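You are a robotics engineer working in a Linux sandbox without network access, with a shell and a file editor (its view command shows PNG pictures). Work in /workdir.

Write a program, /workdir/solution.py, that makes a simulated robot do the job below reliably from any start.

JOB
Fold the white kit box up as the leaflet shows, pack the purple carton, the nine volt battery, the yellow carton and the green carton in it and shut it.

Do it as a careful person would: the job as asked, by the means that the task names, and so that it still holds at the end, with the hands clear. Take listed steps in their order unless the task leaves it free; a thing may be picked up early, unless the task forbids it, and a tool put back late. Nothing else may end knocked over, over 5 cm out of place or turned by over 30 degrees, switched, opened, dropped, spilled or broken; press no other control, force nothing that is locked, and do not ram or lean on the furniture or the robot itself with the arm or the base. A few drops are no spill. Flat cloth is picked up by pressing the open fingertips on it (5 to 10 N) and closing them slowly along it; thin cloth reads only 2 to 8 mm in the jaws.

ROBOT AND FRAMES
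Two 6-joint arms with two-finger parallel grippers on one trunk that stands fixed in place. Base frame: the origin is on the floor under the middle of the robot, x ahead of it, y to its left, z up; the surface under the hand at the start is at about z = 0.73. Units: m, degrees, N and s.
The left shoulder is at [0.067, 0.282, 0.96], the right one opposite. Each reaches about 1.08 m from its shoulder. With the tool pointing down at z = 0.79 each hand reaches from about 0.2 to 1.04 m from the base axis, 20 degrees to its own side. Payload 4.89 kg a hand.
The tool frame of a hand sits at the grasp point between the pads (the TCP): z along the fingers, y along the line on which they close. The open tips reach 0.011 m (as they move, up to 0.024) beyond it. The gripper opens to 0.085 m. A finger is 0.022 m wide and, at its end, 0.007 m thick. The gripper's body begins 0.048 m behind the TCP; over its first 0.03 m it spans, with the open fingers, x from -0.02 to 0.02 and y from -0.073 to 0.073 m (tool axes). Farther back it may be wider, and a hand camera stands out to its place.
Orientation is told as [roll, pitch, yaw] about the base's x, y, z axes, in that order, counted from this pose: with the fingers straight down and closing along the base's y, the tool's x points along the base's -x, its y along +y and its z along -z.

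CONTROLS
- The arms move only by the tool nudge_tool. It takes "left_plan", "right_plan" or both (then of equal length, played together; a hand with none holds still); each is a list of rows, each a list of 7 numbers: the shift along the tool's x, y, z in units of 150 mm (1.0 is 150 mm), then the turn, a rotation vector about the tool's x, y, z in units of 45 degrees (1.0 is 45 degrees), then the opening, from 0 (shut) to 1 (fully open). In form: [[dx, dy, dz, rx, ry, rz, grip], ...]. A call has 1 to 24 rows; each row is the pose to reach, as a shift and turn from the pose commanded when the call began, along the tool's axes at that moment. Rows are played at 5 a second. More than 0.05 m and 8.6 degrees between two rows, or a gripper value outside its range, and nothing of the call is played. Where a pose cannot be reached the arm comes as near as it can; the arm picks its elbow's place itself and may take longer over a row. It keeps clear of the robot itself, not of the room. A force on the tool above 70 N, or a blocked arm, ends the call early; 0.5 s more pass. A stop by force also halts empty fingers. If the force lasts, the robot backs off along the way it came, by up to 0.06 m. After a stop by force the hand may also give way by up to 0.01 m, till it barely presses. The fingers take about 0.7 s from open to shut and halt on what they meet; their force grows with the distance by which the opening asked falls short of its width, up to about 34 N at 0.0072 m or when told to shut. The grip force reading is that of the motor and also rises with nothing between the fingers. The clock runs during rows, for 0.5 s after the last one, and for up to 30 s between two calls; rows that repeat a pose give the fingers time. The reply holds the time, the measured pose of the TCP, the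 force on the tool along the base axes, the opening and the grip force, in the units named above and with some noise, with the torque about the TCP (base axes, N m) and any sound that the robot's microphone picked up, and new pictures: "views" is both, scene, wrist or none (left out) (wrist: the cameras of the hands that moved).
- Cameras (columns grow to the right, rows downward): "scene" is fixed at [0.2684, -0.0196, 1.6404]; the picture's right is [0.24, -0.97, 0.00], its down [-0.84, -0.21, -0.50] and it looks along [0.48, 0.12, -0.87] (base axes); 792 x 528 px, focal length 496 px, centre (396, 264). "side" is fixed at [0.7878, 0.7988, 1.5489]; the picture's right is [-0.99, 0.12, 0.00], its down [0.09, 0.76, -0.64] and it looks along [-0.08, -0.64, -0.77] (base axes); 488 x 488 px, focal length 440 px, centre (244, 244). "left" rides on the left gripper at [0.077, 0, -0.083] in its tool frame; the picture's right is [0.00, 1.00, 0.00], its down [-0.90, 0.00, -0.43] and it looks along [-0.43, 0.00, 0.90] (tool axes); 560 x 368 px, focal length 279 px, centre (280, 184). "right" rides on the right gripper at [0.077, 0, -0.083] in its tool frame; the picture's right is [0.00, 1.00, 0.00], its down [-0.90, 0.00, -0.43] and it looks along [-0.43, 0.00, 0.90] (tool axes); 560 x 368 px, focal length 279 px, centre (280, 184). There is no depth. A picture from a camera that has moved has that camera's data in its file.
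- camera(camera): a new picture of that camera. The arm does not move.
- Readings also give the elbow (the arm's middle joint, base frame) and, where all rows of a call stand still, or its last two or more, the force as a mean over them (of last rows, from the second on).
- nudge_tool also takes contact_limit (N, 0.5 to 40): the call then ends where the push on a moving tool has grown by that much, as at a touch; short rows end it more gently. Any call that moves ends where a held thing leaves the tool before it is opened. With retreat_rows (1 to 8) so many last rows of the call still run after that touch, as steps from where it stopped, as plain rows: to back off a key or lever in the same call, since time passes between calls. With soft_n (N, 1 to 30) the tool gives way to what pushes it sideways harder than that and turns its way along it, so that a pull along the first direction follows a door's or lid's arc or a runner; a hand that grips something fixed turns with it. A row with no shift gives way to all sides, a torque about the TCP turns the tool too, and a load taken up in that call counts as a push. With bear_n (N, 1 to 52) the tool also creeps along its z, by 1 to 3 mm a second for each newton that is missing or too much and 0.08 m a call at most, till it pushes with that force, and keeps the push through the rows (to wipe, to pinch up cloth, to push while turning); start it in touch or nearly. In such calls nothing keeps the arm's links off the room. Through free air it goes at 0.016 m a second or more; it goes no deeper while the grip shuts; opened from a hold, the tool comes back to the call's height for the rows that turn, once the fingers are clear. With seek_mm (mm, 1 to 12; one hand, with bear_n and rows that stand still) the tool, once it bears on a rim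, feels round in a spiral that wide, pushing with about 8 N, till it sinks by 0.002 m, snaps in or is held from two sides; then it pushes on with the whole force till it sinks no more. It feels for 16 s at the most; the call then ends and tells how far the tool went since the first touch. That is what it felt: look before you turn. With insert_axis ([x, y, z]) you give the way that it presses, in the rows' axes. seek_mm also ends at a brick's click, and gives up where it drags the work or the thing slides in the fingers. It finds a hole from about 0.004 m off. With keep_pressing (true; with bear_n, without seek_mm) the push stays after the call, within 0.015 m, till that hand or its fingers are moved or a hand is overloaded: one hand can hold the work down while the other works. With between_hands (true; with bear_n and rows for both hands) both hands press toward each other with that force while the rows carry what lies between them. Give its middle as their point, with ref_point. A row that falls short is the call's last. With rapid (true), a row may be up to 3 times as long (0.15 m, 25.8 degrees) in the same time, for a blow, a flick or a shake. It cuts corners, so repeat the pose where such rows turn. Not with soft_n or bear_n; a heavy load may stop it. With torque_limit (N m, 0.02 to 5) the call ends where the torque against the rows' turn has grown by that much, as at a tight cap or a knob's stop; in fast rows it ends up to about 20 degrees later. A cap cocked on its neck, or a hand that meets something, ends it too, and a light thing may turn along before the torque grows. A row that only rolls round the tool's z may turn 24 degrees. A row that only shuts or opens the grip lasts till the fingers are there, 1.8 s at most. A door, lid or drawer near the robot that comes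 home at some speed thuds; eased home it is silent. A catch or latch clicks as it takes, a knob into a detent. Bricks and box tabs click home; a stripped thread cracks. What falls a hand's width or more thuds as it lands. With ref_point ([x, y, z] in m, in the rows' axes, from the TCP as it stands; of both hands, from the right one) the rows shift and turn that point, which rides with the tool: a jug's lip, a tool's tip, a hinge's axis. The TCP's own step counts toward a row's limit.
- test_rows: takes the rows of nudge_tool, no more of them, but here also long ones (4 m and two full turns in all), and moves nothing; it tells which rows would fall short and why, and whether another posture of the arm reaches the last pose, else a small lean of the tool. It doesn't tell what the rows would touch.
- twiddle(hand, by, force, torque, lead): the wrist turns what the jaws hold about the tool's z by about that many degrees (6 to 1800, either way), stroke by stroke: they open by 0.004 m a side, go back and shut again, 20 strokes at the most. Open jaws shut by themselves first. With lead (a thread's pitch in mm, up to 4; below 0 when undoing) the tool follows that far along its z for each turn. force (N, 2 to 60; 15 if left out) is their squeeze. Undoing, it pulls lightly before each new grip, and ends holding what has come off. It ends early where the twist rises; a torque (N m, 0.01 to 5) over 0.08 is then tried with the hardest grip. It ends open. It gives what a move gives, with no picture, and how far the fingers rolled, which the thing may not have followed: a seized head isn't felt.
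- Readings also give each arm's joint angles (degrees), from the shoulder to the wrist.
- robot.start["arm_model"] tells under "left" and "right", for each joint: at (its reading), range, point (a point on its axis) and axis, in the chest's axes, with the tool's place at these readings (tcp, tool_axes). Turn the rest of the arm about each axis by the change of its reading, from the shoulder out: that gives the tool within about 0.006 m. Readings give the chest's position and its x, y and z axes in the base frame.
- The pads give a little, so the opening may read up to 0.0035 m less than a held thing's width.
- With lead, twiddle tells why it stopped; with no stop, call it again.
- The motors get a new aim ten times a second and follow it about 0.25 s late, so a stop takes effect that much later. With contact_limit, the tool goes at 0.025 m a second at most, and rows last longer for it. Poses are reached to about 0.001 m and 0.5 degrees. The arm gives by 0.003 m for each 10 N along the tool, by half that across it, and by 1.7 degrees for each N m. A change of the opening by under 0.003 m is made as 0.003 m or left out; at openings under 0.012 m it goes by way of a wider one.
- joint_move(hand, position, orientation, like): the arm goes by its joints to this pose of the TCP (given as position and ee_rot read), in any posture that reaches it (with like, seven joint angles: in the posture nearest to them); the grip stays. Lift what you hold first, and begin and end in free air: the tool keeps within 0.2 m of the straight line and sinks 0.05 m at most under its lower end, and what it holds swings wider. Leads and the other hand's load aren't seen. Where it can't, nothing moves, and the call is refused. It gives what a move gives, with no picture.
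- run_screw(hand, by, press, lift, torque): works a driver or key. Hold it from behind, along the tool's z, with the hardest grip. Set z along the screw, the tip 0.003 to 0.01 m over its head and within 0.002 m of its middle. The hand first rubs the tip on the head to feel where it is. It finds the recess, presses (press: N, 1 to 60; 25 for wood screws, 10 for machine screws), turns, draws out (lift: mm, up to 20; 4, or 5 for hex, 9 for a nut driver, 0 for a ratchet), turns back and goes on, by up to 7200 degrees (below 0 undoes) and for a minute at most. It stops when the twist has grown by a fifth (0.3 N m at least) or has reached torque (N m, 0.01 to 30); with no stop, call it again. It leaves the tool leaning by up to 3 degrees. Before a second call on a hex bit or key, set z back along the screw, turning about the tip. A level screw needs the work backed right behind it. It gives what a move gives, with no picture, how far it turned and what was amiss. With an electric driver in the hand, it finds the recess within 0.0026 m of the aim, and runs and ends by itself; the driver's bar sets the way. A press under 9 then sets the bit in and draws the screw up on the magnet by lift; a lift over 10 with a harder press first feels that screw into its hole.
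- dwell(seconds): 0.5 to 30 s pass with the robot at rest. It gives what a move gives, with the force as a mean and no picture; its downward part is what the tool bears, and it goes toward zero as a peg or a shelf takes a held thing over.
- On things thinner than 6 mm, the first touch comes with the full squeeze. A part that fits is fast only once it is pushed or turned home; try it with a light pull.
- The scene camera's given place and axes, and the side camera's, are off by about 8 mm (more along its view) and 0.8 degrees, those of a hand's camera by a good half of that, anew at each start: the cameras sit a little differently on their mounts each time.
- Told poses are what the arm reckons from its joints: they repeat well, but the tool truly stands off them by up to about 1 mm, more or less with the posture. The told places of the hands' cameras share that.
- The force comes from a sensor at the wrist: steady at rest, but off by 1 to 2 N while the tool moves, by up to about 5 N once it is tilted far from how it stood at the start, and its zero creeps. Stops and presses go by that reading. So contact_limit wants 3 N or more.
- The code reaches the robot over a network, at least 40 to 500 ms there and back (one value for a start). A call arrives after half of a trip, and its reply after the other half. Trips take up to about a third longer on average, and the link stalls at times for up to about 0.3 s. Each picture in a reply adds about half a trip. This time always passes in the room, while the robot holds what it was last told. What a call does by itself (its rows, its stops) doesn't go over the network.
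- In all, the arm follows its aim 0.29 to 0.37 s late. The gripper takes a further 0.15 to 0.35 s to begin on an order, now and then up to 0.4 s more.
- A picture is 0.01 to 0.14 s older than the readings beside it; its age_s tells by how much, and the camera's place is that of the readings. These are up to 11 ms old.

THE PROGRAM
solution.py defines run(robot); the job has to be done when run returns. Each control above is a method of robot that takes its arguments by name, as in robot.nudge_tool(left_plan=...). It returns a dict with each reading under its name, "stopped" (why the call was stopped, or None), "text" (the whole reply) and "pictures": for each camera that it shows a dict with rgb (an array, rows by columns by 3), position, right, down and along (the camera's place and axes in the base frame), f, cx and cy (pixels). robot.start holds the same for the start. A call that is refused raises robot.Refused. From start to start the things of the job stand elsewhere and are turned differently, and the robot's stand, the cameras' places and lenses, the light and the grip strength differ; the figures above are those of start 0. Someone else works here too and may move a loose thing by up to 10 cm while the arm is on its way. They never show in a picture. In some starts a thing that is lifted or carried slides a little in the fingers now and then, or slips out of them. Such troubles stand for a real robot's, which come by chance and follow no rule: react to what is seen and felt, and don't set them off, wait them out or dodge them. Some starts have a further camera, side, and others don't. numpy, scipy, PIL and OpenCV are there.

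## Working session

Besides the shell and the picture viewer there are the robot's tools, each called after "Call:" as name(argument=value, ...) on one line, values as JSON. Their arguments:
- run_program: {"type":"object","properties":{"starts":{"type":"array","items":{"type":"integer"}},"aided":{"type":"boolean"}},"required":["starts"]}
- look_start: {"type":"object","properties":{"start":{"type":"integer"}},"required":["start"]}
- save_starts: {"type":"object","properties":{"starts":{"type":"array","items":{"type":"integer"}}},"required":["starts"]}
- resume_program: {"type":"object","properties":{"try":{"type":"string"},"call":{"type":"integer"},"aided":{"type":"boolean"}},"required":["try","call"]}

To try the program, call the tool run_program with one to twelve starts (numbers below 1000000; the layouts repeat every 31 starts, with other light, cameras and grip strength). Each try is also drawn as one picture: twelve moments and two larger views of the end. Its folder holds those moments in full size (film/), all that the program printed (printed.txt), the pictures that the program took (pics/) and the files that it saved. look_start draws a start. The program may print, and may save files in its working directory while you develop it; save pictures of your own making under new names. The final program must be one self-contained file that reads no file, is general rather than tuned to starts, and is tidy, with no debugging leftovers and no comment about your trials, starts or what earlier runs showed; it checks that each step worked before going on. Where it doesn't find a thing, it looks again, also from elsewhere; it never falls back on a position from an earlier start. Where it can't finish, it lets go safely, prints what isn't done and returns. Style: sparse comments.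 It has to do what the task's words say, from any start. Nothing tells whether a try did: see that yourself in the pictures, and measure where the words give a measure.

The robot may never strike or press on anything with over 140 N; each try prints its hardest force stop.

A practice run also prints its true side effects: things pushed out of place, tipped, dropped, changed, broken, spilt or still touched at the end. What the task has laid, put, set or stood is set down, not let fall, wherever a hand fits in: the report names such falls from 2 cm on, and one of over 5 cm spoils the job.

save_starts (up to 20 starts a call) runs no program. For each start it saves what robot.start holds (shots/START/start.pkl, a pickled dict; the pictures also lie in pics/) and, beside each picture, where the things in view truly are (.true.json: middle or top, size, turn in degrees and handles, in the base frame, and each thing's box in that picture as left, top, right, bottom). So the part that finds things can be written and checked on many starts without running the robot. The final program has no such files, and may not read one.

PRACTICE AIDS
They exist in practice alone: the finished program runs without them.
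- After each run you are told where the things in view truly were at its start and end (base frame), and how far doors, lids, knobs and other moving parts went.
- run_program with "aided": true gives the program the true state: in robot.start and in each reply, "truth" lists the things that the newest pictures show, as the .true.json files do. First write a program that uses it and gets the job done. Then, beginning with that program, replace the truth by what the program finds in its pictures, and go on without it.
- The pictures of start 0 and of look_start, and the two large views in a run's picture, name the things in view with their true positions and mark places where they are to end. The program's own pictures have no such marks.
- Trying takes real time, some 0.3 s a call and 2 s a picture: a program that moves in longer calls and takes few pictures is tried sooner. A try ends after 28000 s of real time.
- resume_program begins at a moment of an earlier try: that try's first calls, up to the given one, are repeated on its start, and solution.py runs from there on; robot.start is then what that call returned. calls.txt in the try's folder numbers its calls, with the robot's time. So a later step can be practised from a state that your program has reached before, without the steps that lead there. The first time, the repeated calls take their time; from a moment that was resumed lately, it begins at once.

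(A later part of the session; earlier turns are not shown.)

View /tmp/m0.png

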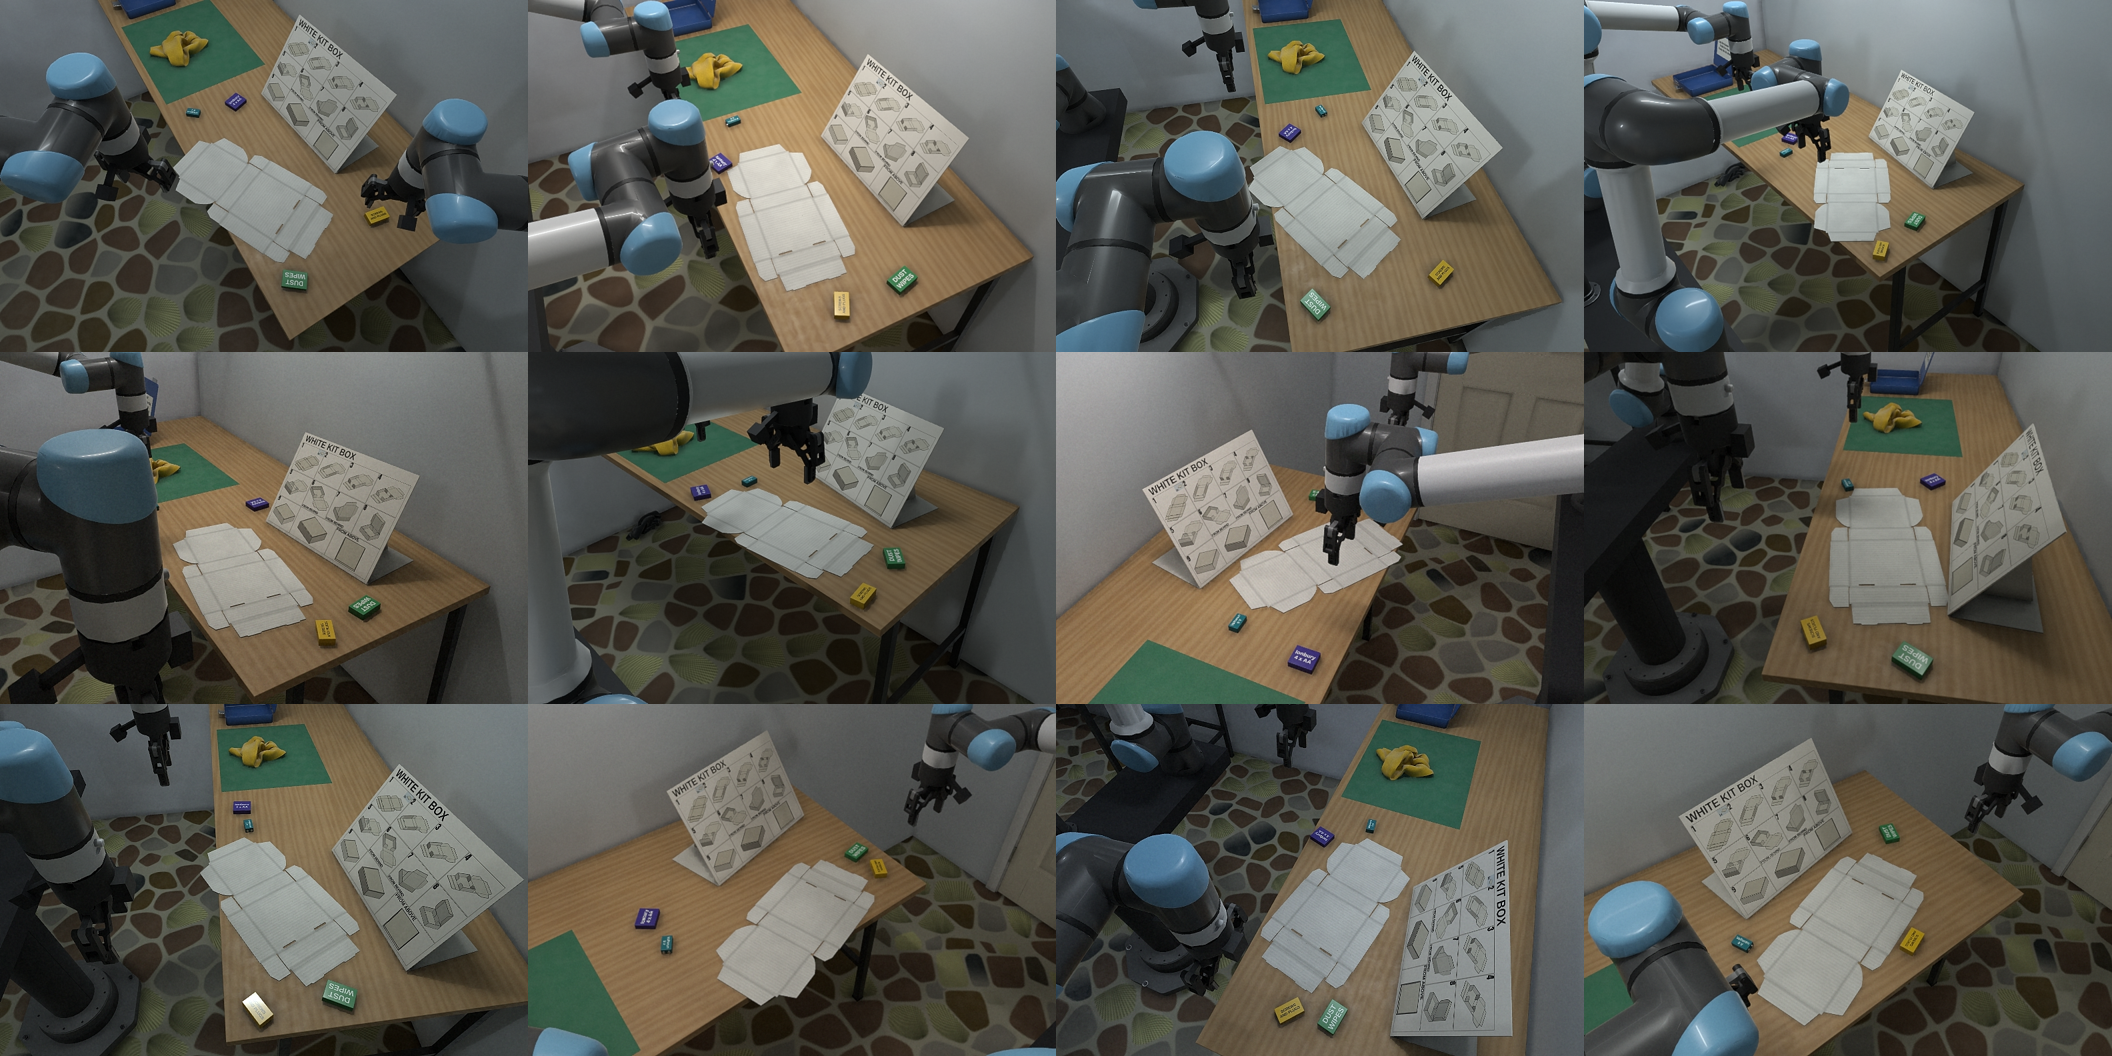

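View /tmp/m1.png

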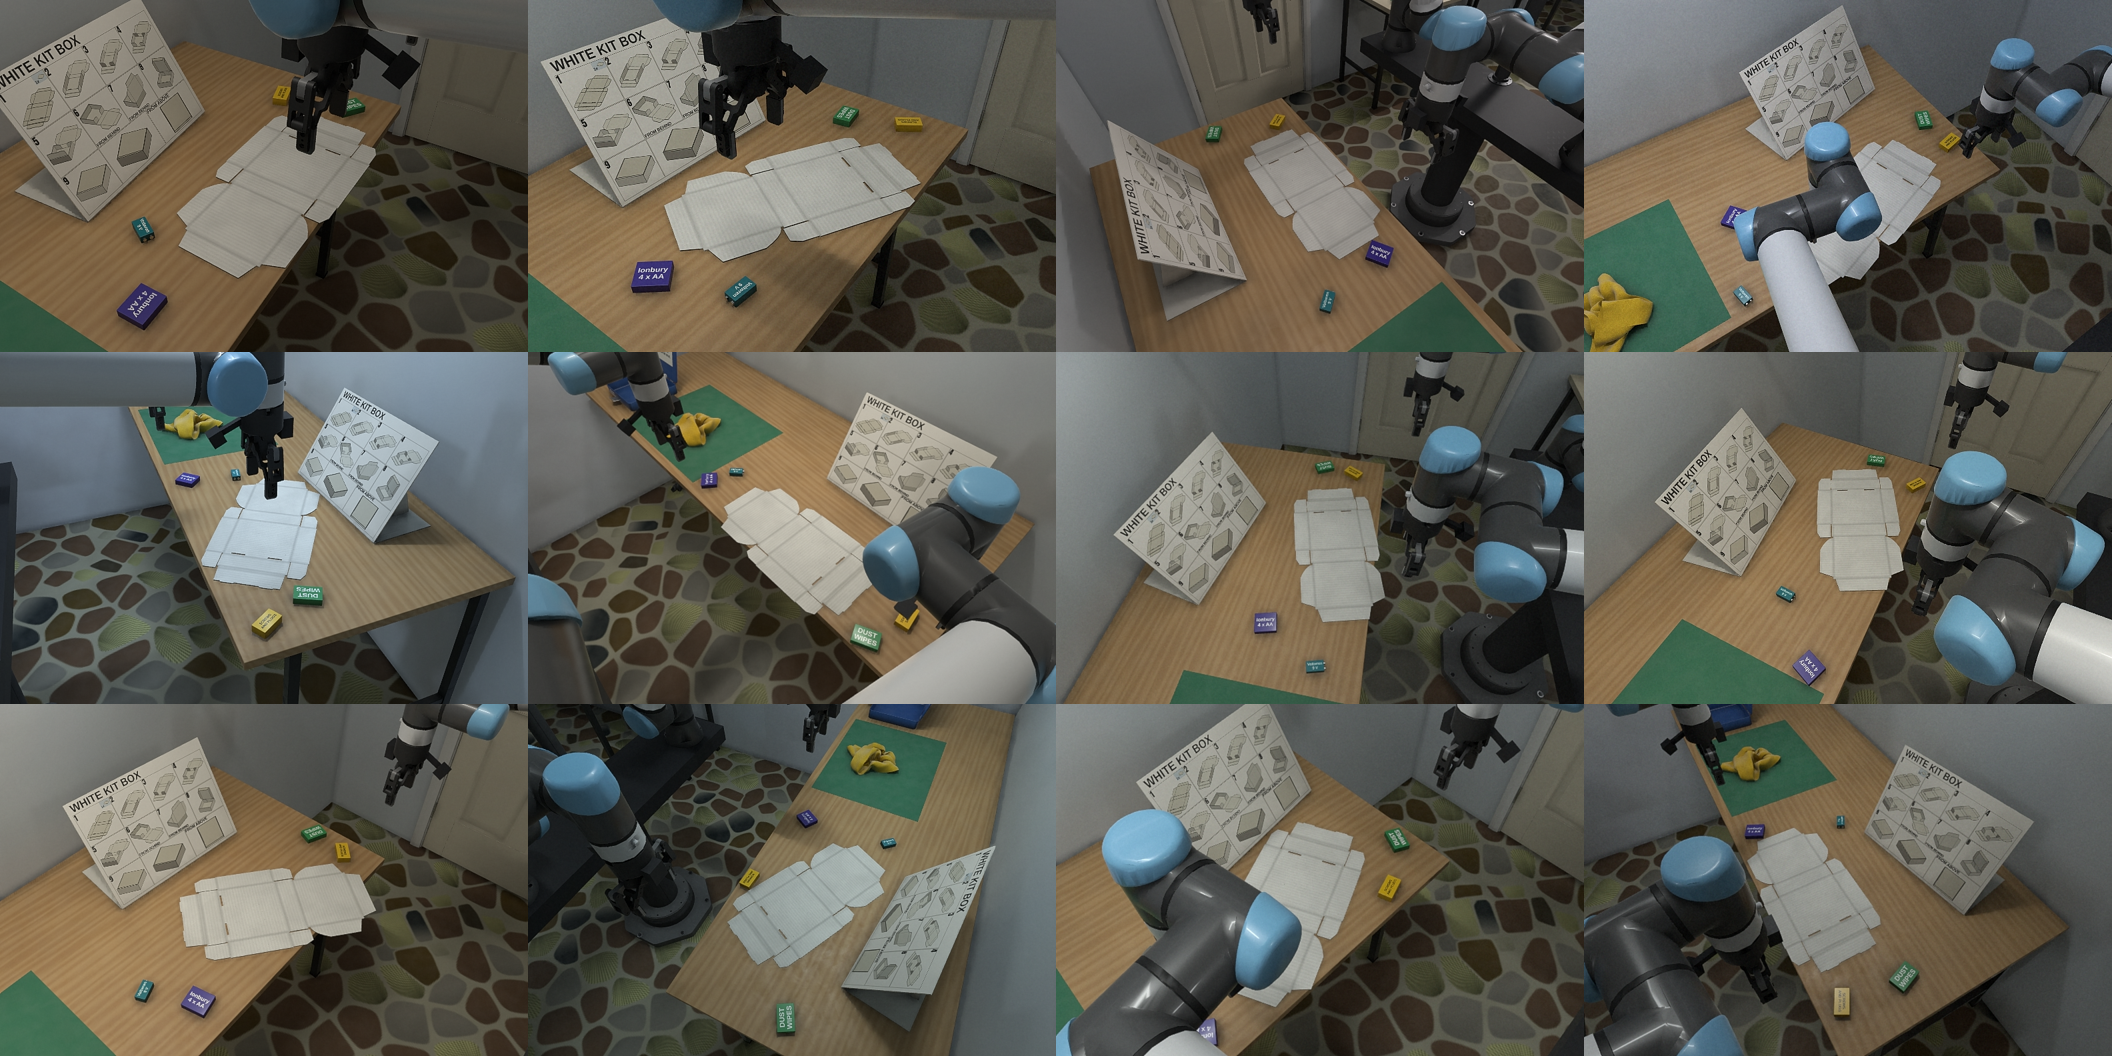

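```bash
cd /workdir; python3 -c "
import json,glob,pickle
import numpy as np
seen={}
for s in range(31):
    loc={}
    for f in sorted(glob.glob(f'shots/{s}/pics/*.true.json')):
        for t in json.load(open(f))['things']:
            loc[t['name']]=t
    b=loc['white kit box']
    c=np.array(b['centre']); 
    a=np.radians(b['yaw']); 
    ax=np.array(loc['white kit box lid']['axis']); a=np.arctan2(ax[1],ax[0])
    R=np.array([[np.cos(a),np.sin(a),0],[-np.sin(a),np.cos(a),0],[0,0,1]])
    for k,t in loc.items():
        if 'pivot' in t:
            seen.setdefault(k,[]).append(np.r_[R@(t['centre']-c),R@(t['pivot']-c),R@t['axis'],R@(np.array(t.get('handles',[c])[0])-c),t['shut_open']])
        elif 'top' in t: seen.setdefault(k,[]).append(np.r_[R@(t['top']-c),np.zeros(11)])
        else: seen.setdefault(k,[])
    st=pickle.load(open(f'shots/{s}/start.pkl','rb'))
    print(s,list(st['pictures']),st['left_position'],st['left_ee_rot'],st['right_position'],st['right_ee_rot'],st['chest position'],st['pictures']['scene']['position'],st['pictures']['scene']['rgb'].shape,st['pictures']['left']['rgb'].shape,st['pictures']['left']['f'], round(np.degrees(a),1))
np.set_printoptions(precision=4,suppress=True,linewidth=200)
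for k,v in seen.items():
    if v: print(k,len(v),np.mean(v,0))
"
```

```text
0 ['scene', 'right', 'left', 'side'] [0.5387, 0.3089, 1.0442] [0.0, 0.0, 0.0] [0.6377, -0.2011, 0.9894] [0.0, 0.0, -0.1] [-0.0, 0.0, 0.96] [ 0.2684 -0.0196  1.6404] (528, 792, 3) (368, 560, 3) 279.0 -19.9
1 ['scene', 'right', 'left', 'side'] [0.6039, 0.2202, 0.9763] [0.0, 0.0, 0.0] [0.5396, -0.2471, 1.0585] [0.0, 0.0, 0.0] [0.0001, 0.0001, 0.9603] [ 0.4623 -0.7872  1.7885] (528, 792, 3) (368, 560, 3) 279.0 -5.8
2 ['scene', 'right', 'left', 'side'] [0.5908, 0.2435, 1.0222] [0.1, -0.2, 0.0] [0.599, -0.3117, 1.0579] [0.0, 0.1, -0.1] [0.0, -0.0001, 0.9599] [ 0.6695 -0.5594  1.639 ] (528, 792, 3) (368, 560, 3) 279.0 33.2
3 ['scene', 'right', 'left', 'side'] [0.6132, 0.3307, 1.0358] [0.0, 0.0, 0.0] [0.5382, -0.1587, 1.0621] [0.1, 0.0, -0.1] [0.0002, 0.0, 0.9601] [-0.0768 -1.0789  1.7519] (528, 792, 3) (368, 560, 3) 279.0 140.7
4 ['scene', 'right', 'left', 'side'] [0.6727, 0.2903, 0.9649] [0.0, 0.0, 0.0] [0.3822, -0.6171, 1.0479] [0.0, 0.0, 0.0] [-0.0001, -0.0002, 0.9601] [ 0.3284 -0.9407  1.4515] (528, 792, 3) (368, 560, 3) 279.0 -8.0
5 ['scene', 'right', 'left', 'side'] [0.6312, 0.238, 0.9988] [0.0, 0.0, 0.0] [0.5758, -0.1844, 1.0673] [0.0, 0.0, 0.0] [-0.0, 0.0001, 0.96] [-0.0049 -0.7757  1.5047] (528, 792, 3) (368, 560, 3) 279.0 7.5
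6 ['scene', 'right', 'left', 'side'] [0.6229, 0.3499, 1.0152] [0.0, 0.0, 0.2] [0.6604, -0.1748, 1.0131] [0.0, 0.0, 0.0] [0.0001, 0.0002, 0.9599] [0.3588 1.0961 1.6375] (528, 792, 3) (368, 560, 3) 279.0 -31.9
7 ['scene', 'right', 'left', 'side'] [0.6928, 0.2383, 0.9851] [0.0, 0.1, -0.1] [0.5503, -0.2801, 1.0541] [0.0, 0.0, 0.0] [0.0001, 0.0, 0.9599] [ 0.8019 -0.7647  1.4131] (528, 792, 3) (368, 560, 3) 279.0 8.0
8 ['scene', 'right', 'left', 'side'] [0.5491, 0.1129, 1.0153] [0.0, 0.0, 0.0] [0.5016, -0.3465, 1.014] [0.0, 0.0, 0.0] [-0.0, -0.0001, 0.9601] [ 0.694  -0.6893  1.4713] (528, 792, 3) (368, 560, 3) 279.0 26.1Traceback (most recent call last):
  File "<string>", line 13, in <module>
    ax=np.array(loc['white kit box lid']['axis']); a=np.arctan2(ax[1],ax[0])
                ~~~^^^^^^^^^^^^^^^^^^^^^
KeyError: 'white kit box lid'
```

```bash
cd /workdir; cat > /tmp/geo.py <<'E'
import json,glob,pickle
import numpy as np
seen={}
for s in range(31):
    loc={}
    for f in sorted(glob.glob(f'shots/{s}/pics/*.true.json')):
        for t in json.load(open(f))['things']:
            loc[t['name']]=t
    b=loc['white kit box']
    c=np.array(b['centre']); 
    a=np.radians(b['yaw']); 
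    R=np.array([[np.cos(a),np.sin(a),0],[-np.sin(a),np.cos(a),0],[0,0,1]])
    for k,t in loc.items():
        if 'pivot' in t:
            seen.setdefault(k,[]).append(np.r_[R@(t['centre']-c),R@(t['pivot']-c),R@t['axis'],R@(np.array(t.get('handles',[c])[0])-c),t['shut_open']])
        elif 'top' in t: seen.setdefault(k,[]).append(np.r_[R@(t['top']-c),np.zeros(11)])
        else: seen.setdefault(k,[])
    st=pickle.load(open(f'shots/{s}/start.pkl','rb'))
    if s>8: print(s,len(st['pictures']),st['left_position'],st['right_position'],st['pictures']['scene']['position'],st['pictures']['left']['f'])
np.set_printoptions(precision=4,suppress=True,linewidth=200)
for k,v in seen.items():
    if v: print(k,len(v),np.mean(v,0))
E
python3 /tmp/geo.py
python3 -c "
from PIL import Image
im=Image.new('RGB',(1800,1000))
im.paste(Image.open('/workdir/shots/12/pics/000_scene.png').crop((0,0,330,350)).resize((943,1000),Image.LANCZOS),(0,0))
im.paste(Image.open('/workdir/shots/13/pics/000_scene.png').crop((0,0,380,330)).resize((950,825),Image.LANCZOS),(900,0))
im.save('/tmp/a.png')
"
```

```text
9 4 [0.4102, 0.5663, 1.1155] [0.6493, -0.4108, 1.009] [0.103  0.4278 1.7146] 279.0
10 4 [0.5525, 0.3414, 1.026] [0.6659, -0.2084, 1.0046] [ 0.9032 -0.3361  1.5775] 279.0
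11 4 [0.6399, 0.3153, 0.9932] [0.7088, -0.3755, 0.9708] [0.3569 0.2788 1.5807] 279.0
12 4 [0.5457, 0.1288, 1.0585] [0.5683, -0.3913, 0.9734] [0.3505 0.5973 1.4219] 279.0
13 4 [0.694, 0.2925, 1.0419] [0.6551, -0.2983, 1.0574] [0.3623 0.6716 1.3673] 279.0
14 4 [0.6141, 0.2232, 0.9863] [0.7054, -0.3655, 1.0348] [1.1156 0.5455 1.5019] 279.0
15 4 [0.6119, 0.1764, 1.0098] [0.6121, -0.2581, 0.9926] [0.157  0.4365 1.912 ] 279.0
16 4 [0.5769, 0.2314, 1.0008] [0.6741, -0.2696, 1.0638] [ 0.4048 -0.9696  1.5053] 279.0
17 4 [0.5855, 0.2956, 1.0013] [0.6897, -0.385, 0.9802] [ 0.3217 -0.4551  1.5559] 279.0
18 4 [0.5977, 0.1909, 1.043] [0.5939, -0.2453, 1.0641] [0.7123 0.6156 1.6319] 279.0
19 4 [0.5411, 0.1459, 1.0015] [0.6021, -0.3273, 1.0251] [0.5477 0.4907 1.5715] 279.0
20 4 [0.3701, 0.6368, 1.0037] [0.6808, -0.2791, 1.0147] [0.3365 0.6525 1.7431] 279.0
21 4 [0.6856, 0.2907, 1.0475] [0.5948, -0.3158, 1.0501] [ 0.9814 -0.5219  1.6171] 279.0
22 4 [0.6151, 0.3836, 1.0503] [0.6243, -0.2302, 1.0388] [0.3244 0.449  1.6358] 279.0
23 4 [0.6609, 0.4146, 0.9972] [0.57, -0.1725, 0.9947] [ 0.6066 -0.4521  1.5531] 279.0
24 4 [0.5394, 0.1523, 1.0292] [0.5334, -0.2854, 1.0691] [0.6358 0.641  1.4282] 279.0
25 4 [0.6112, 0.1961, 1.0491] [0.6002, -0.2988, 1.0207] [ 0.9132 -0.7234  1.492 ] 279.0
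26 4 [0.5452, 0.1299, 1.0365] [0.4883, -0.34, 1.0251] [ 0.5391 -0.5072  1.6337] 279.0
27 4 [0.5492, 0.279, 1.0406] [0.689, -0.3346, 1.0116] [0.4486 1.0623 1.4789] 279.0
28 4 [0.5467, 0.2439, 0.9956] [0.6032, -0.2452, 1.0491] [0.2577 1.1275 1.5096] 279.0
29 4 [0.615, 0.259, 1.044] [0.6754, -0.2863, 1.0559] [ 0.2427 -0.9616  1.588 ] 279.0
30 4 [0.6606, 0.1899, 0.9859] [0.6825, -0.3423, 1.0023] [-0.0887  0.553   2.1838] 279.0
white kit box inside 31 [-0.      0.0017  0.002   0.      0.      0.      0.      0.      0.      0.      0.      0.      0.      0.    ]
white kit box inner wall 23 [-0.0001 -0.1602  0.     -0.     -0.1364  0.     -1.0003  0.0008  0.     -0.     -0.1757  0.     90.      0.    ]
white kit box wall top 25 [-0.0001 -0.1332  0.     -0.0001 -0.1297  0.     -1.0005  0.0002  0.      0.      0.      0.     90.      0.    ]
white kit box front wall 23 [-0.     -0.1059  0.      0.     -0.0817  0.     -1.0007  0.0003  0.      0.      0.      0.     90.      0.    ]
white kit box right front ear 14 [ 0.1104 -0.1077  0.      0.1111 -0.0784  0.     -0.9998  0.0017  0.      0.1061 -0.1304  0.     90.      0.    ]
white kit box left back ear 28 [-0.1105  0.1051  0.     -0.1112  0.0781  0.      1.0004 -0.0001  0.     -0.1009  0.1256  0.     90.      0.    ]
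white kit box left lid wing 30 [-0.1005  0.2093  0.     -0.0821  0.2062  0.      0.0001  1.0005  0.     -0.114   0.2202  0.     90.      0.    ]
white kit box left front ear 27 [-0.1105 -0.1075  0.     -0.1113 -0.0783  0.     -1.0006  0.0002  0.     -0.1008 -0.1304  0.     90.      0.    ]
white kit box left side 26 [-0.1107 -0.0001  0.     -0.0864 -0.0001  0.      0.0002  1.0006  0.      0.      0.      0.     90.      0.    ]
white kit box back wall 20 [-0.0002  0.1056  0.     -0.0002  0.0816  0.      1.0005  0.0015  0.      0.      0.      0.     90.      0.    ]
white kit box lid 29 [-0.0002  0.2062  0.     -0.0001  0.1295  0.      1.0005  0.      0.      0.      0.      0.     90.      0.    ]
white kit box lid flap 26 [-0.0002  0.3021  0.     -0.0001  0.2825  0.      1.0005 -0.0001  0.     -0.0002  0.3145  0.     90.      0.    ]
white kit box right lid wing 15 [ 0.1005  0.2093  0.      0.082   0.2063  0.     -0.0002 -1.0012  0.      0.1139  0.2202  0.     90.      0.    ]
white kit box right back ear 7 [ 0.1105  0.1053  0.      0.1113  0.0782  0.      1.0004  0.0008  0.      0.1061  0.1258  0.     90.      0.    ]
white kit box right side 2 [ 0.1109 -0.001   0.      0.0861 -0.0008  0.     -0.002  -0.9983  0.      0.      0.      0.     90.      0.    ]
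```

View /tmp/a.png

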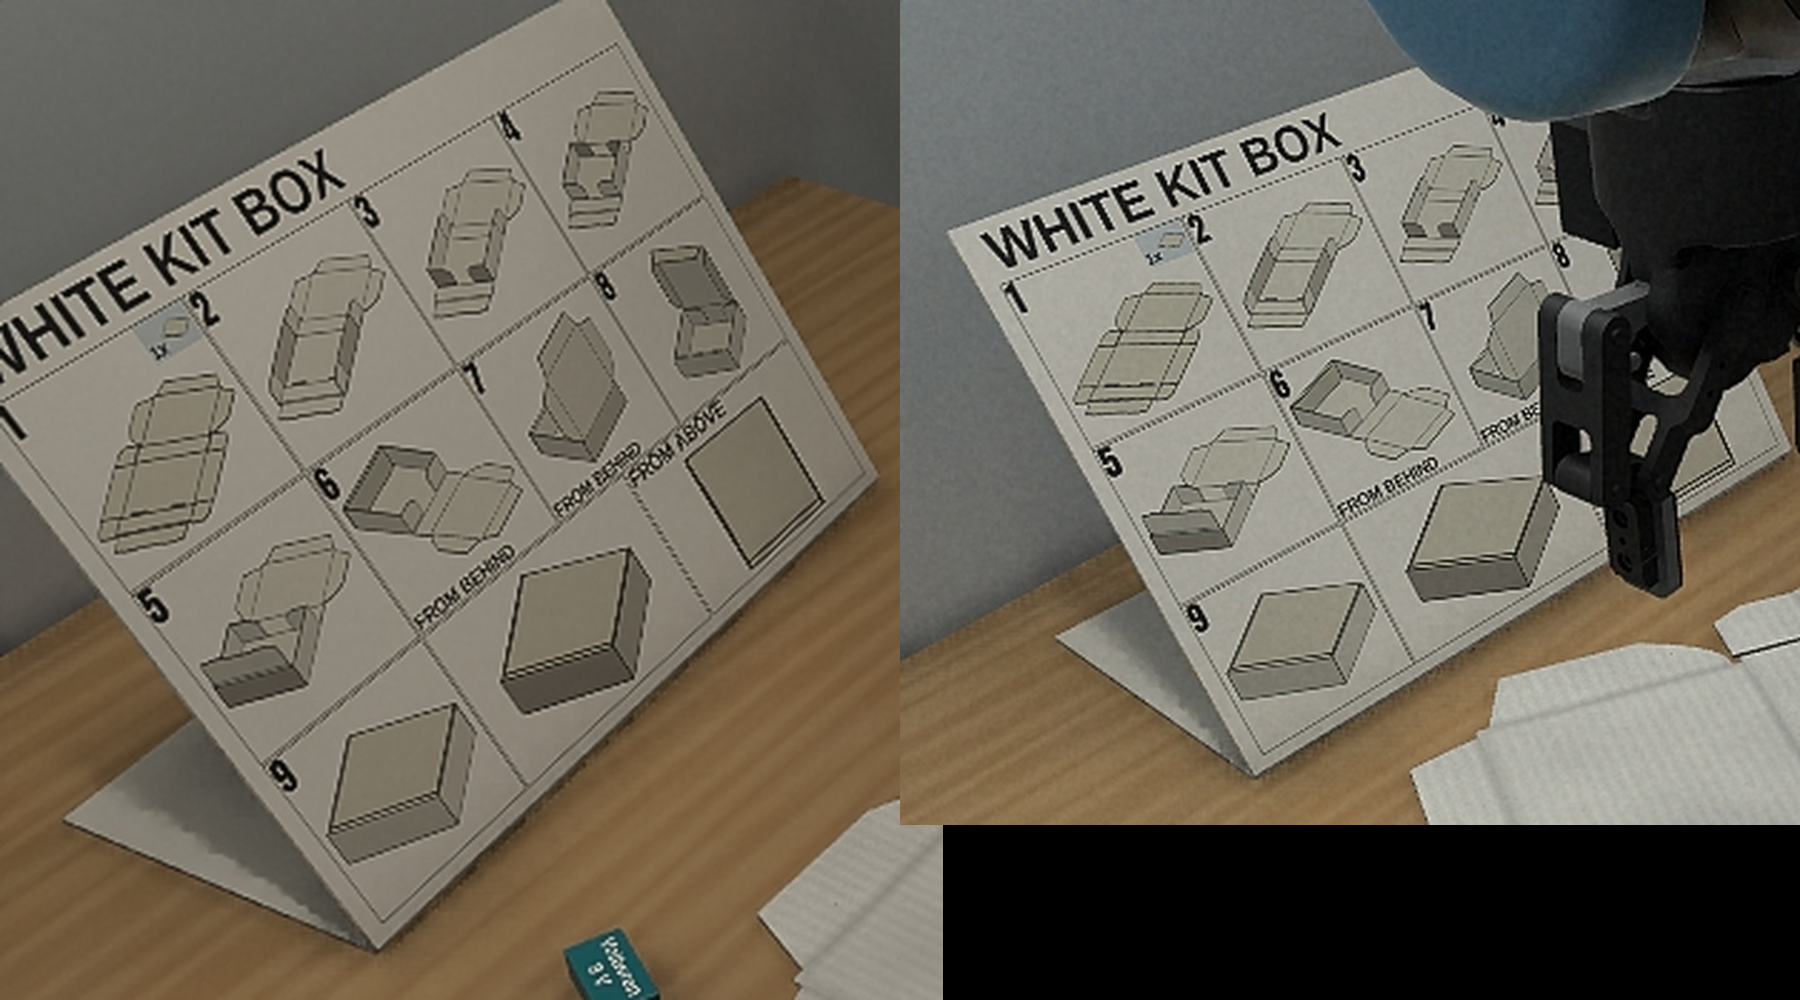

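```bash
cd /workdir
cat > lib0.py <<'E'
import numpy as np, time
from scipy.spatial.transform import Rotation as Rot
np.set_printoptions(precision=4,suppress=True,linewidth=200)
R0=np.diag([-1.,1,-1])
def rot_of(rpy): return Rot.from_euler('xyz',rpy,degrees=True).as_matrix()@R0
def rv(axis,deg): 
    axis=np.array(axis,float); return Rot.from_rotvec(axis/np.linalg.norm(axis)*np.radians(deg)).as_matrix()
X,Y,Z=np.eye(3)
class Bot:
    def __init__(s,robot):
        s.r=robot; s.last=robot.start; s.cmd={}
        for h in('left','right'):
            s.cmd[h]=[np.array(s.last[h+'_position']),rot_of(s.last[h+'_ee_rot']),float(np.clip(s.last[h+'_width']/0.085,0,1))]
            if s.cmd[h][2]<0.03: s.cmd[h][2]=0.
    def pos(s,h): return np.array(s.last[h+'_position'])
    def rot(s,h): return rot_of(s.last[h+'_ee_rot'])
    def force(s,h): return np.array(s.last[h+'_wrist_force'])
    def sync(s,h): s.cmd[h][0]=s.pos(h); s.cmd[h][1]=s.rot(h)
    def play(s,step=0.04,turn=8.0,**kw):
        ways={h:kw.pop(h) for h in('left','right') if h in kw}
        n=max(len(w) for w in ways.values())
        rows={h:[] for h in ways}; cur={h:list(s.cmd[h]) for h in ways}
        for i in range(n):
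            tgt={}
            for h,w in ways.items():
                t=w[min(i,len(w)-1)]
                tgt[h]=[cur[h][j] if t[j] is None else t[j] for j in range(3)]
            k=1
            for h in ways:
                k=max(k,int(np.ceil(np.linalg.norm(tgt[h][0]-cur[h][0])/step)),int(np.ceil(np.degrees(Rot.from_matrix(cur[h][1].T@tgt[h][1]).magnitude())/turn)))
            for h in ways:
                v=Rot.from_matrix(cur[h][1].T@tgt[h][1]).as_rotvec()
                for j in range(1,k+1):
                    f=j/k
                    rows[h].append([cur[h][0]+(tgt[h][0]-cur[h][0])*f,cur[h][1]@Rot.from_rotvec(v*f).as_matrix(),cur[h][2]+(tgt[h][2]-cur[h][2])*f])
                cur[h]=tgt[h]
        N=len(next(iter(rows.values())))
        views=kw.pop('views','none')
        for a in range(0,N,24):
            args={}
            for h in ways:
                p0,Rc,_=s.cmd[h]
                args[h+'_plan']=[[*map(float,Rc.T@(p-p0)/0.15),*map(float,np.degrees(Rot.from_matrix(Rc.T@R).as_rotvec())/45),float(np.clip(g,0,1))] for p,R,g in rows[h][a:a+24]]
            v=views if a+24>=N else 'none'
            if v!='none': args['views']=v
            s.last=s.r.nudge_tool(**args,**kw)
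            for h in ways: s.cmd[h]=list(rows[h][a:a+24][-1])
            if s.last['stopped']:
                for h in ways: s.sync(h)
                break
        return s.last
    def show(s,tag=''):
        l=s.last
        print(tag,'t',l['time_s'],*[f"| {h[0]} p{s.pos(h)} e{(s.pos(h)-s.cmd[h][0])*1000} F{s.force(h)} w{l[h+'_width']}" for h in('left','right')],l['stopped'] or '')
    def truth(s,cams=('scene',),tag=''):
        T={}
        for c in cams:
            r=s.r.camera(camera=c)
            for t in r.get('truth',[]): T[t['name']]=t
        b=T.get('white kit box',{})
        print(tag,'BOX',b.get('centre'),b.get('yaw'),b.get('tilt'),{k[14:]:t['now'] for k,t in T.items() if 'now' in t and abs(t['now'])>0.5})
        return T
E
cat > solution.py <<'E'
import sys; sys.path.insert(0,'/workdir')
from lib0 import *
def run(robot):
    b=Bot(robot); t0=time.time()
    print(type(robot.start['truth']), str(robot.start['truth'])[:300])
    c=np.array([0.783,-0.067,0.73])
    Rr=rv(Z,90)@R0
    Rl=R0
    b.play(right=[(c+[0.03,-0.04,0.15],Rr,0.),(c+[0.03,-0.04,0.04],Rr,0.)],left=[(c+[-0.16,0.15,0.2],Rl,0.)]); b.show('over')
    b.play(right=[(c+[0.03,-0.04,0.015],None,None)],contact_limit=5,step=0.002); print(b.last['text']); b.show('touch')
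    b.play(right=[(None,None,None)]*3,bear_n=15,keep_pressing=True); print(b.last['text']); b.show('press')
    b.play(left=[(c+[-0.155,0.03,0.1],Rl,0.),(c+[-0.155,0.03,0.035],Rl,0.)]); print(b.last['text']); b.show('over')
    b.play(left=[(c+[-0.155,0.03,0.015],None,None)],contact_limit=4,step=0.002); b.show('touch')
    b.truth(('scene','side','left','right'))
    print(time.time()-t0)
E
```

```text
(no output)
```

Call:
run_program(starts=[14], aided=true)

```text
start 14: the program ran to its end; ended at 13 s after 9 calls; force stops 0; side effects: kit box is still touched; picture: runs/003_start14/film.png
truly, at the start (base frame, m): white kit box middle [0.783, -0.067, 0.731], turned 0.0 degrees; purple carton middle [0.755, 0.301, 0.738], turned 124.0 degrees; white kit box inside top [0.783, -0.065, 0.733], turned 0.0 degrees; nine volt battery middle [0.935, 0.329, 0.739], turned -139.0 degrees; yellow carton middle [0.729, -0.305, 0.74], turned 39.0 degrees; green carton middle [0.946, -0.368, 0.739], turned 58.0 degrees; white kit box left lid wing middle [0.683, 0.143, 0.731], turned to 0.0 degrees (shut 90.0, open 0.0); white kit box lid flap middle [0.784, 0.235, 0.731], turned to 0.0 degrees (shut 90.0, open 0.0); white kit box lid middle [0.783, 0.139, 0.731], turned to 0.0 degrees (shut 90.0, open 0.0); white kit box left back ear middle [0.673, 0.039, 0.731], turned to 0.0 degrees (shut 90.0, open 0.0); white kit box inner wall middle [0.783, -0.227, 0.731], turned to 0.0 degrees (shut 90.0, open 0.0); white kit box wall top middle [0.783, -0.2, 0.731], turned to -0.0 degrees (shut 90.0, open 0.0); white kit box back wall middle [0.783, 0.039, 0.731], turned to -0.0 degrees (shut 90.0, open 0.0); white kit box left front ear middle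 [0.672, -0.174, 0.731], turned to -0.0 degrees (shut 90.0, open 0.0); white kit box front wall middle [0.783, -0.173, 0.731], turned to -0.0 degrees (shut 90.0, open 0.0); white kit box right lid wing middle [0.884, 0.142, 0.731], turned to 0.0 degrees (shut 90.0, open 0.0)
truly, at the end (base frame, m): white kit box middle [0.783, -0.067, 0.731], turned 0.0 degrees; purple carton middle [0.755, 0.301, 0.738], turned 124.0 degrees; white kit box inside top [0.783, -0.065, 0.733], turned 0.0 degrees; nine volt battery middle [0.935, 0.329, 0.739], turned -139.0 degrees; yellow carton middle [0.729, -0.305, 0.74], turned 39.0 degrees; green carton middle [0.946, -0.368, 0.739], turned 58.0 degrees; white kit box left side middle [0.672, -0.067, 0.731], turned to 0.0 degrees (shut 90.0, open 0.0); white kit box front wall middle [0.783, -0.173, 0.731], turned to 0.0 degrees (shut 90.0, open 0.0); white kit box left back ear middle [0.673, 0.039, 0.731], turned to 0.0 degrees (shut 90.0, open 0.0); white kit box right side middle [0.894, -0.067, 0.731], turned to 0.0 degrees (shut 90.0, open 0.0); white kit box wall top middle [0.783, -0.2, 0.731], turned to -0.0 degrees (shut 90.0, open 0.0); white kit box right front ear middle [0.893, -0.175, 0.731], turned to 0.0 degrees (shut 90.0, open 0.0); white kit box inner wall middle [0.783, -0.227, 0.732], turned to -0.0 degrees (shut 90.0, open 0.0); white kit box left front ear middle [0.672, -0.174, 0.732], turned to 0.0 degrees (shut 90.0, open 0.0); white kit box back wall middle [0.783, 0.039, 0.731], turned to 0.0 degrees (shut 90.0, open 0.0); white kit box right back ear middle [0.894, 0.038, 0.731], turned to 0.0 degrees (shut 90.0, open 0.0)
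truly, parts that move: white kit box left lid wing turns from 90 (shut) to 0 (open) degrees: 0 at the start, 0 to 0 on the way, 0 at the end; white kit box lid flap turns from 90 (shut) to 0 (open) degrees: 0 at the start, 0 to 0 on the way, 0 at the end; white kit box lid turns from 90 (shut) to 0 (open) degrees: 0 at the start, 0 to 0 on the way, 0 at the end; white kit box left back ear turns from 90 (shut) to 0 (open) degrees: 0 at the start, 0 to 0 on the way, 0 at the end; white kit box inner wall turns from 90 (shut) to 0 (open) degrees: 0 at the start, 0 to 0 on the way, -0 at the end; white kit box wall top turns from 90 (shut) to 0 (open) degrees: -0 at the start, -0 to -0 on the way, -0 at the end; white kit box back wall turns from 90 (shut) to 0 (open) degrees: -0 at the start, -0 to -0 on the way, 0 at the end; white kit box left front ear turns from 90 (shut) to 0 (open) degrees: -0 at the start, -0 to -0 on the way, 0 at the end
's line, as far along as the tool got
touch t 6.3 | l p[0.623  0.0833 0.9299] e[ 0.   0.3 -0.1] F[-0.1  0.   0.1] w0.0 | r p[ 0.8129 -0.1075  0.7567] e[0. 0. 0.] F[0.1 0.1 2. ] w0.0 stopped in row 10 (right hand): the force on the tool changed by as much as was asked; the commanded pose now lies on the row's line, as far along as the tool got
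time_s: 7.7
left_position: [0.6226, 0.0833, 0.9302]
left_ee_rot: [0.0, 0.0, 0.0]
left_wrist_force: [0.0, -0.3, 0.1]
left_mean force: [-0.09, -0.14, -0.07]
left_torque: [0.03, 0.0, 0.01]
left_width: 0.0
left_grasp_force: 19.2
left_joint angles: [19.1, 26.3, 0.0, 89.2, 115.5, 89.9, 19.1]
left_elbow: [0.2361, 0.3521, 1.3411]
right_position: [0.8128, -0.1075, 0.7564]
right_ee_rot: [0.0, 0.1, 90.1]
right_wrist_force: [-4.1, -1.7, 15.5]
right_mean force: [-3.21, -1.25, 11.82]
right_still pressing with: 15
right_torque: [0.01, 0.22, 0.02]
right_width: 0.0
right_grasp_force: 16.0
right_joint angles: [13.1, 57.9, 0.0, 60.6, 118.5, 90.1, -77.0]
right_elbow: [0.409, -0.3318, 1.1859]
right joints allow a turn about the tool's z of: [250.0, -90.0]
chest position: [-0.0003, 0.0, 0.9601]
chest axes: [[1.0, 0.0, 0.0005], [0.0, 1.0, 0.0], [-0.0005, 0.0, 1.0]]
press t 7.7 | l p[0.6226 0.0833 0.9302] e[-0.4  0.3  0.2] F[ 0.  -0.3  0.1] w0.0 | r p[ 0.8128 -0.1075  0.7564] e[-0.1  0.  -0.3] F[-4.1 -1.7 15.5] w0.0 
time_s: 9.6
left_position: [0.6277, -0.0373, 0.7656]
left_ee_rot: [0.0, 0.1, 0.0]
left_wrist_force: [-0.1, 0.0, 0.3]
left_torque: [-0.01, -0.03, 0.0]
left_width: 0.0
left_grasp_force: 18.8
left_joint angles: [28.2, 46.8, 0.0, 81.6, 128.3, 89.9, 28.2]
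left_elbow: [0.3299, 0.2669, 1.2509]
right_position: [0.8129, -0.1075, 0.7564]
right_ee_rot: [0.0, 0.1, 90.1]
right_wrist_force: [-3.9, -1.4, 15.9]
right_still pressing with: 15
right_torque: [0.01, 0.21, 0.01]
right_width: 0.0
right_grasp_force: 16.2
right_joint angles: [13.1, 57.9, 0.0, 60.6, 118.6, 90.1, -77.0]
right_elbow: [0.409, -0.3318, 1.1859]
left joints allow a turn about the tool's z of: [200.0, -140.0]
chest position: [-0.0004, 0.0, 0.9601]
chest axes: [[1.0, 0.0, 0.0005], [0.0, 1.0, 0.0], [-0.0005, 0.0, 1.0]]
over t 9.6 | l p[ 0.6277 -0.0373  0.7656] e[-0.3 -0.3  0.6] F[-0.1  0.   0.3] w0.0 | r p[ 0.8129 -0.1075  0.7564] e[ 0.   0.  -0.3] F[-3.9 -1.4 15.9] w0.0 
touch t 12.5 | l p[ 0.6271 -0.0373  0.7452] e[-0.9 -0.3  0.2] F[0.2 0.2 0.4] w0.0 | r p[ 0.8129 -0.1075  0.7564] e[ 0.   0.  -0.3] F[-4.3 -1.5 15.4] w0.0 
 BOX [0.783, -0.067, 0.731] 0.0 0 {}
17.437670946121216
```

View /workdir/runs/003_start14/film.png

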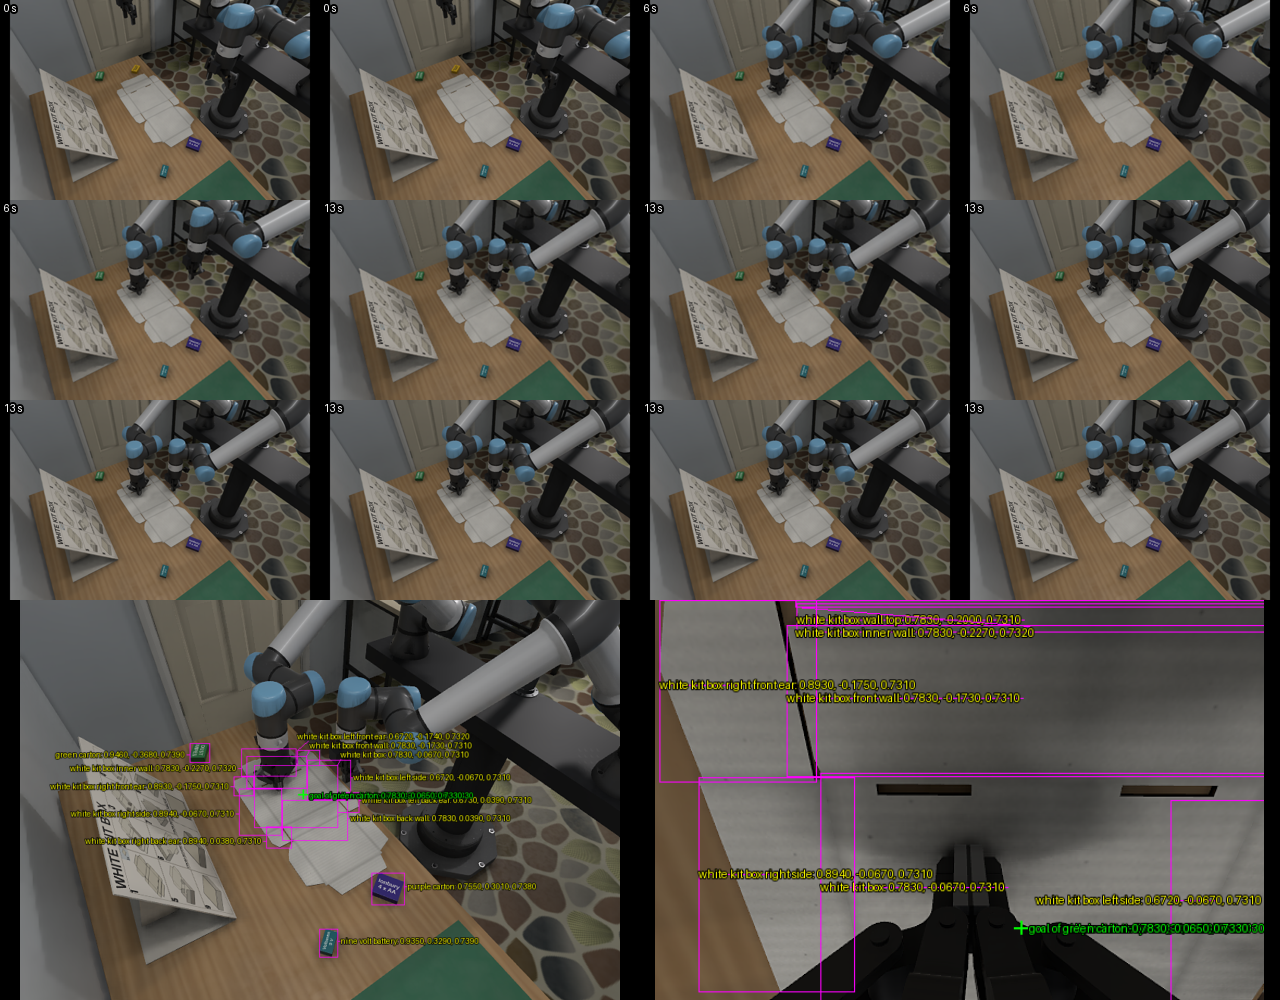

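```bash
cd /workdir; ls -R runs/003_start14; cat runs/003_start14/calls.txt | cut -c1-200; head -c 600 runs/003_start14/printed.txt
```

```text
runs/003_start14:
calls.txt
film
film.png
pics
printed.txt
solution.py

runs/003_start14/film:
00_0s.png
01_0s.png
02_6s.png
03_6s.png
04_6s.png
05_13s.png
06_13s.png
07_13s.png
08_13s.png
09_13s.png
10_13s.png
11_13s.png

runs/003_start14/pics:
000_left.json
000_left.png
000_right.json
000_right.png
000_scene.json
000_scene.png
000_side.json
000_side.png
008_scene.json
008_scene.png
009_side.json
009_side.png
010_left.json
010_left.png
011_right.json
011_right.png
1 3.7 s nudge_tool
2 6.3 s nudge_tool
3 7.7 s nudge_tool
4 9.6 s nudge_tool
5 12.5 s nudge_tool
6 12.6 s camera
7 12.8 s camera
8 12.9 s camera
9 13.0 s camera
<class 'list'> [{'name': 'white kit box', 'centre': [0.783, -0.067, 0.731], 'size': [0.173, 0.163, 0.003], 'yaw': 0.0, 'tilt': 0, 'foot_top_z': [0.73, 0.733]}, {'name': 'purple carton', 'centre': [0.755, 0.301, 0.738], 'size': [0.06, 0.053, 0.017], 'yaw': 124.0, 'tilt': 0, 'foot_top_z': [0.73, 0.747]}, {'name': 'w
over t 3.7 | l p[0.6231 0.0831 0.9297] e[ 0.1  0.1 -0.3] F[0.  0.3 0. ] w0.0 | r p[ 0.8129 -0.1074  0.7695] e[-0.1 -0.4 -0.5] F[ 0.3 -0.4  0.6] w0.0 
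time_s: 6.3
left_position: [0.623, 0.0833, 0.9299]
left_ee_rot: [0.0, 0.0, 0.0]
left_wrist_force: [-0.1, 0.0, 0.1]
left_torque: [0.0, 
```

```bash
cd /workdir; cat > solution.py <<'E'
import sys; sys.path.insert(0,'/workdir')
from lib0 import *
def run(robot):
    b=Bot(robot); t0=time.time()
    c=np.array([0.783,-0.067,0.73]); TIP=0.0237
    Rr=rv(Z,180)@R0
    Rl=R0
    b.play(right=[(c+[0.06,-0.04,0.15],rv(Z,90)@R0,0.),(c+[0.06,-0.04,0.032],None,0.)],left=[(c+[-0.16,0.15,0.2],Rl,0.)])
    b.play(right=[(c+[0.06,-0.04,0.015],None,None)],contact_limit=5,step=0.002)
    b.play(right=[(None,None,None)]*3,bear_n=20,keep_pressing=True)
    y=0.03
    b.play(left=[(c+[-0.152,y,0.1],Rl,0.),(c+[-0.152,y,TIP+0.0008],Rl,0.)]); b.show('over')
    b.play(left=[(c+[-0.14,y,TIP+0.0008],None,None)],contact_limit=4,step=0.001); b.show('touch')
    L=c[0]-0.0864-(b.pos('left')[0]+0.011); print('L',L)
    def at(th,dz=0.0008-0.0):
        t=np.radians(th)
        return c+[-0.0864-(L-0.0005)*np.cos(t)-0.0015*np.sin(t)-0.011,y,TIP+dz+L*np.sin(t)*0.85]
    for th in range(10,70,10):
        b.play(left=[(at(th-5),None,None),(at(th),None,None),(None,None,None),(None,None,None)]); b.show(str(th))
        if th in(20,60): b.truth(('left',))
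    def release(tag):
        p=b.cmd['left'][0].copy()
        b.play(left=[(np.array([c[0]-0.17,p[1],p[2]]),None,None),(np.array([c[0]-0.17,p[1],0.85]),None,None)],step=0.02)
        b.truth(('left',),tag)
        robot.dwell(seconds=5); b.truth(('left',),tag+' +5s')
    release('after 60')
    for x in (-0.112,-0.099):
        b.play(left=[(c+[-0.16,y,0.08],None,None),(c+[-0.16,y,TIP+0.012],None,None),(c+[-0.13,y,TIP+0.02],None,None),(c+[x,y,TIP+0.035],None,None)]+[(None,None,None)]*3,step=0.008); b.show('push'); b.truth(('left',))
        release('rel')
    for x,z in ((-0.08,0.03),(-0.07,0.025)):
        b.play(left=[(c+[-0.16,y,0.08],None,None),(c+[-0.16,y,TIP+0.012],None,None),(c+[-0.13,y,TIP+0.02],None,None),(c+[-0.099,y,TIP+0.035],None,None),(c+[x,y,TIP+z],None,None)]+[(None,None,None)]*3,step=0.008); b.show('push'); b.truth(('left',))
        release('rel')
    print(time.time()-t0)
E
```

```text
(no output)
```

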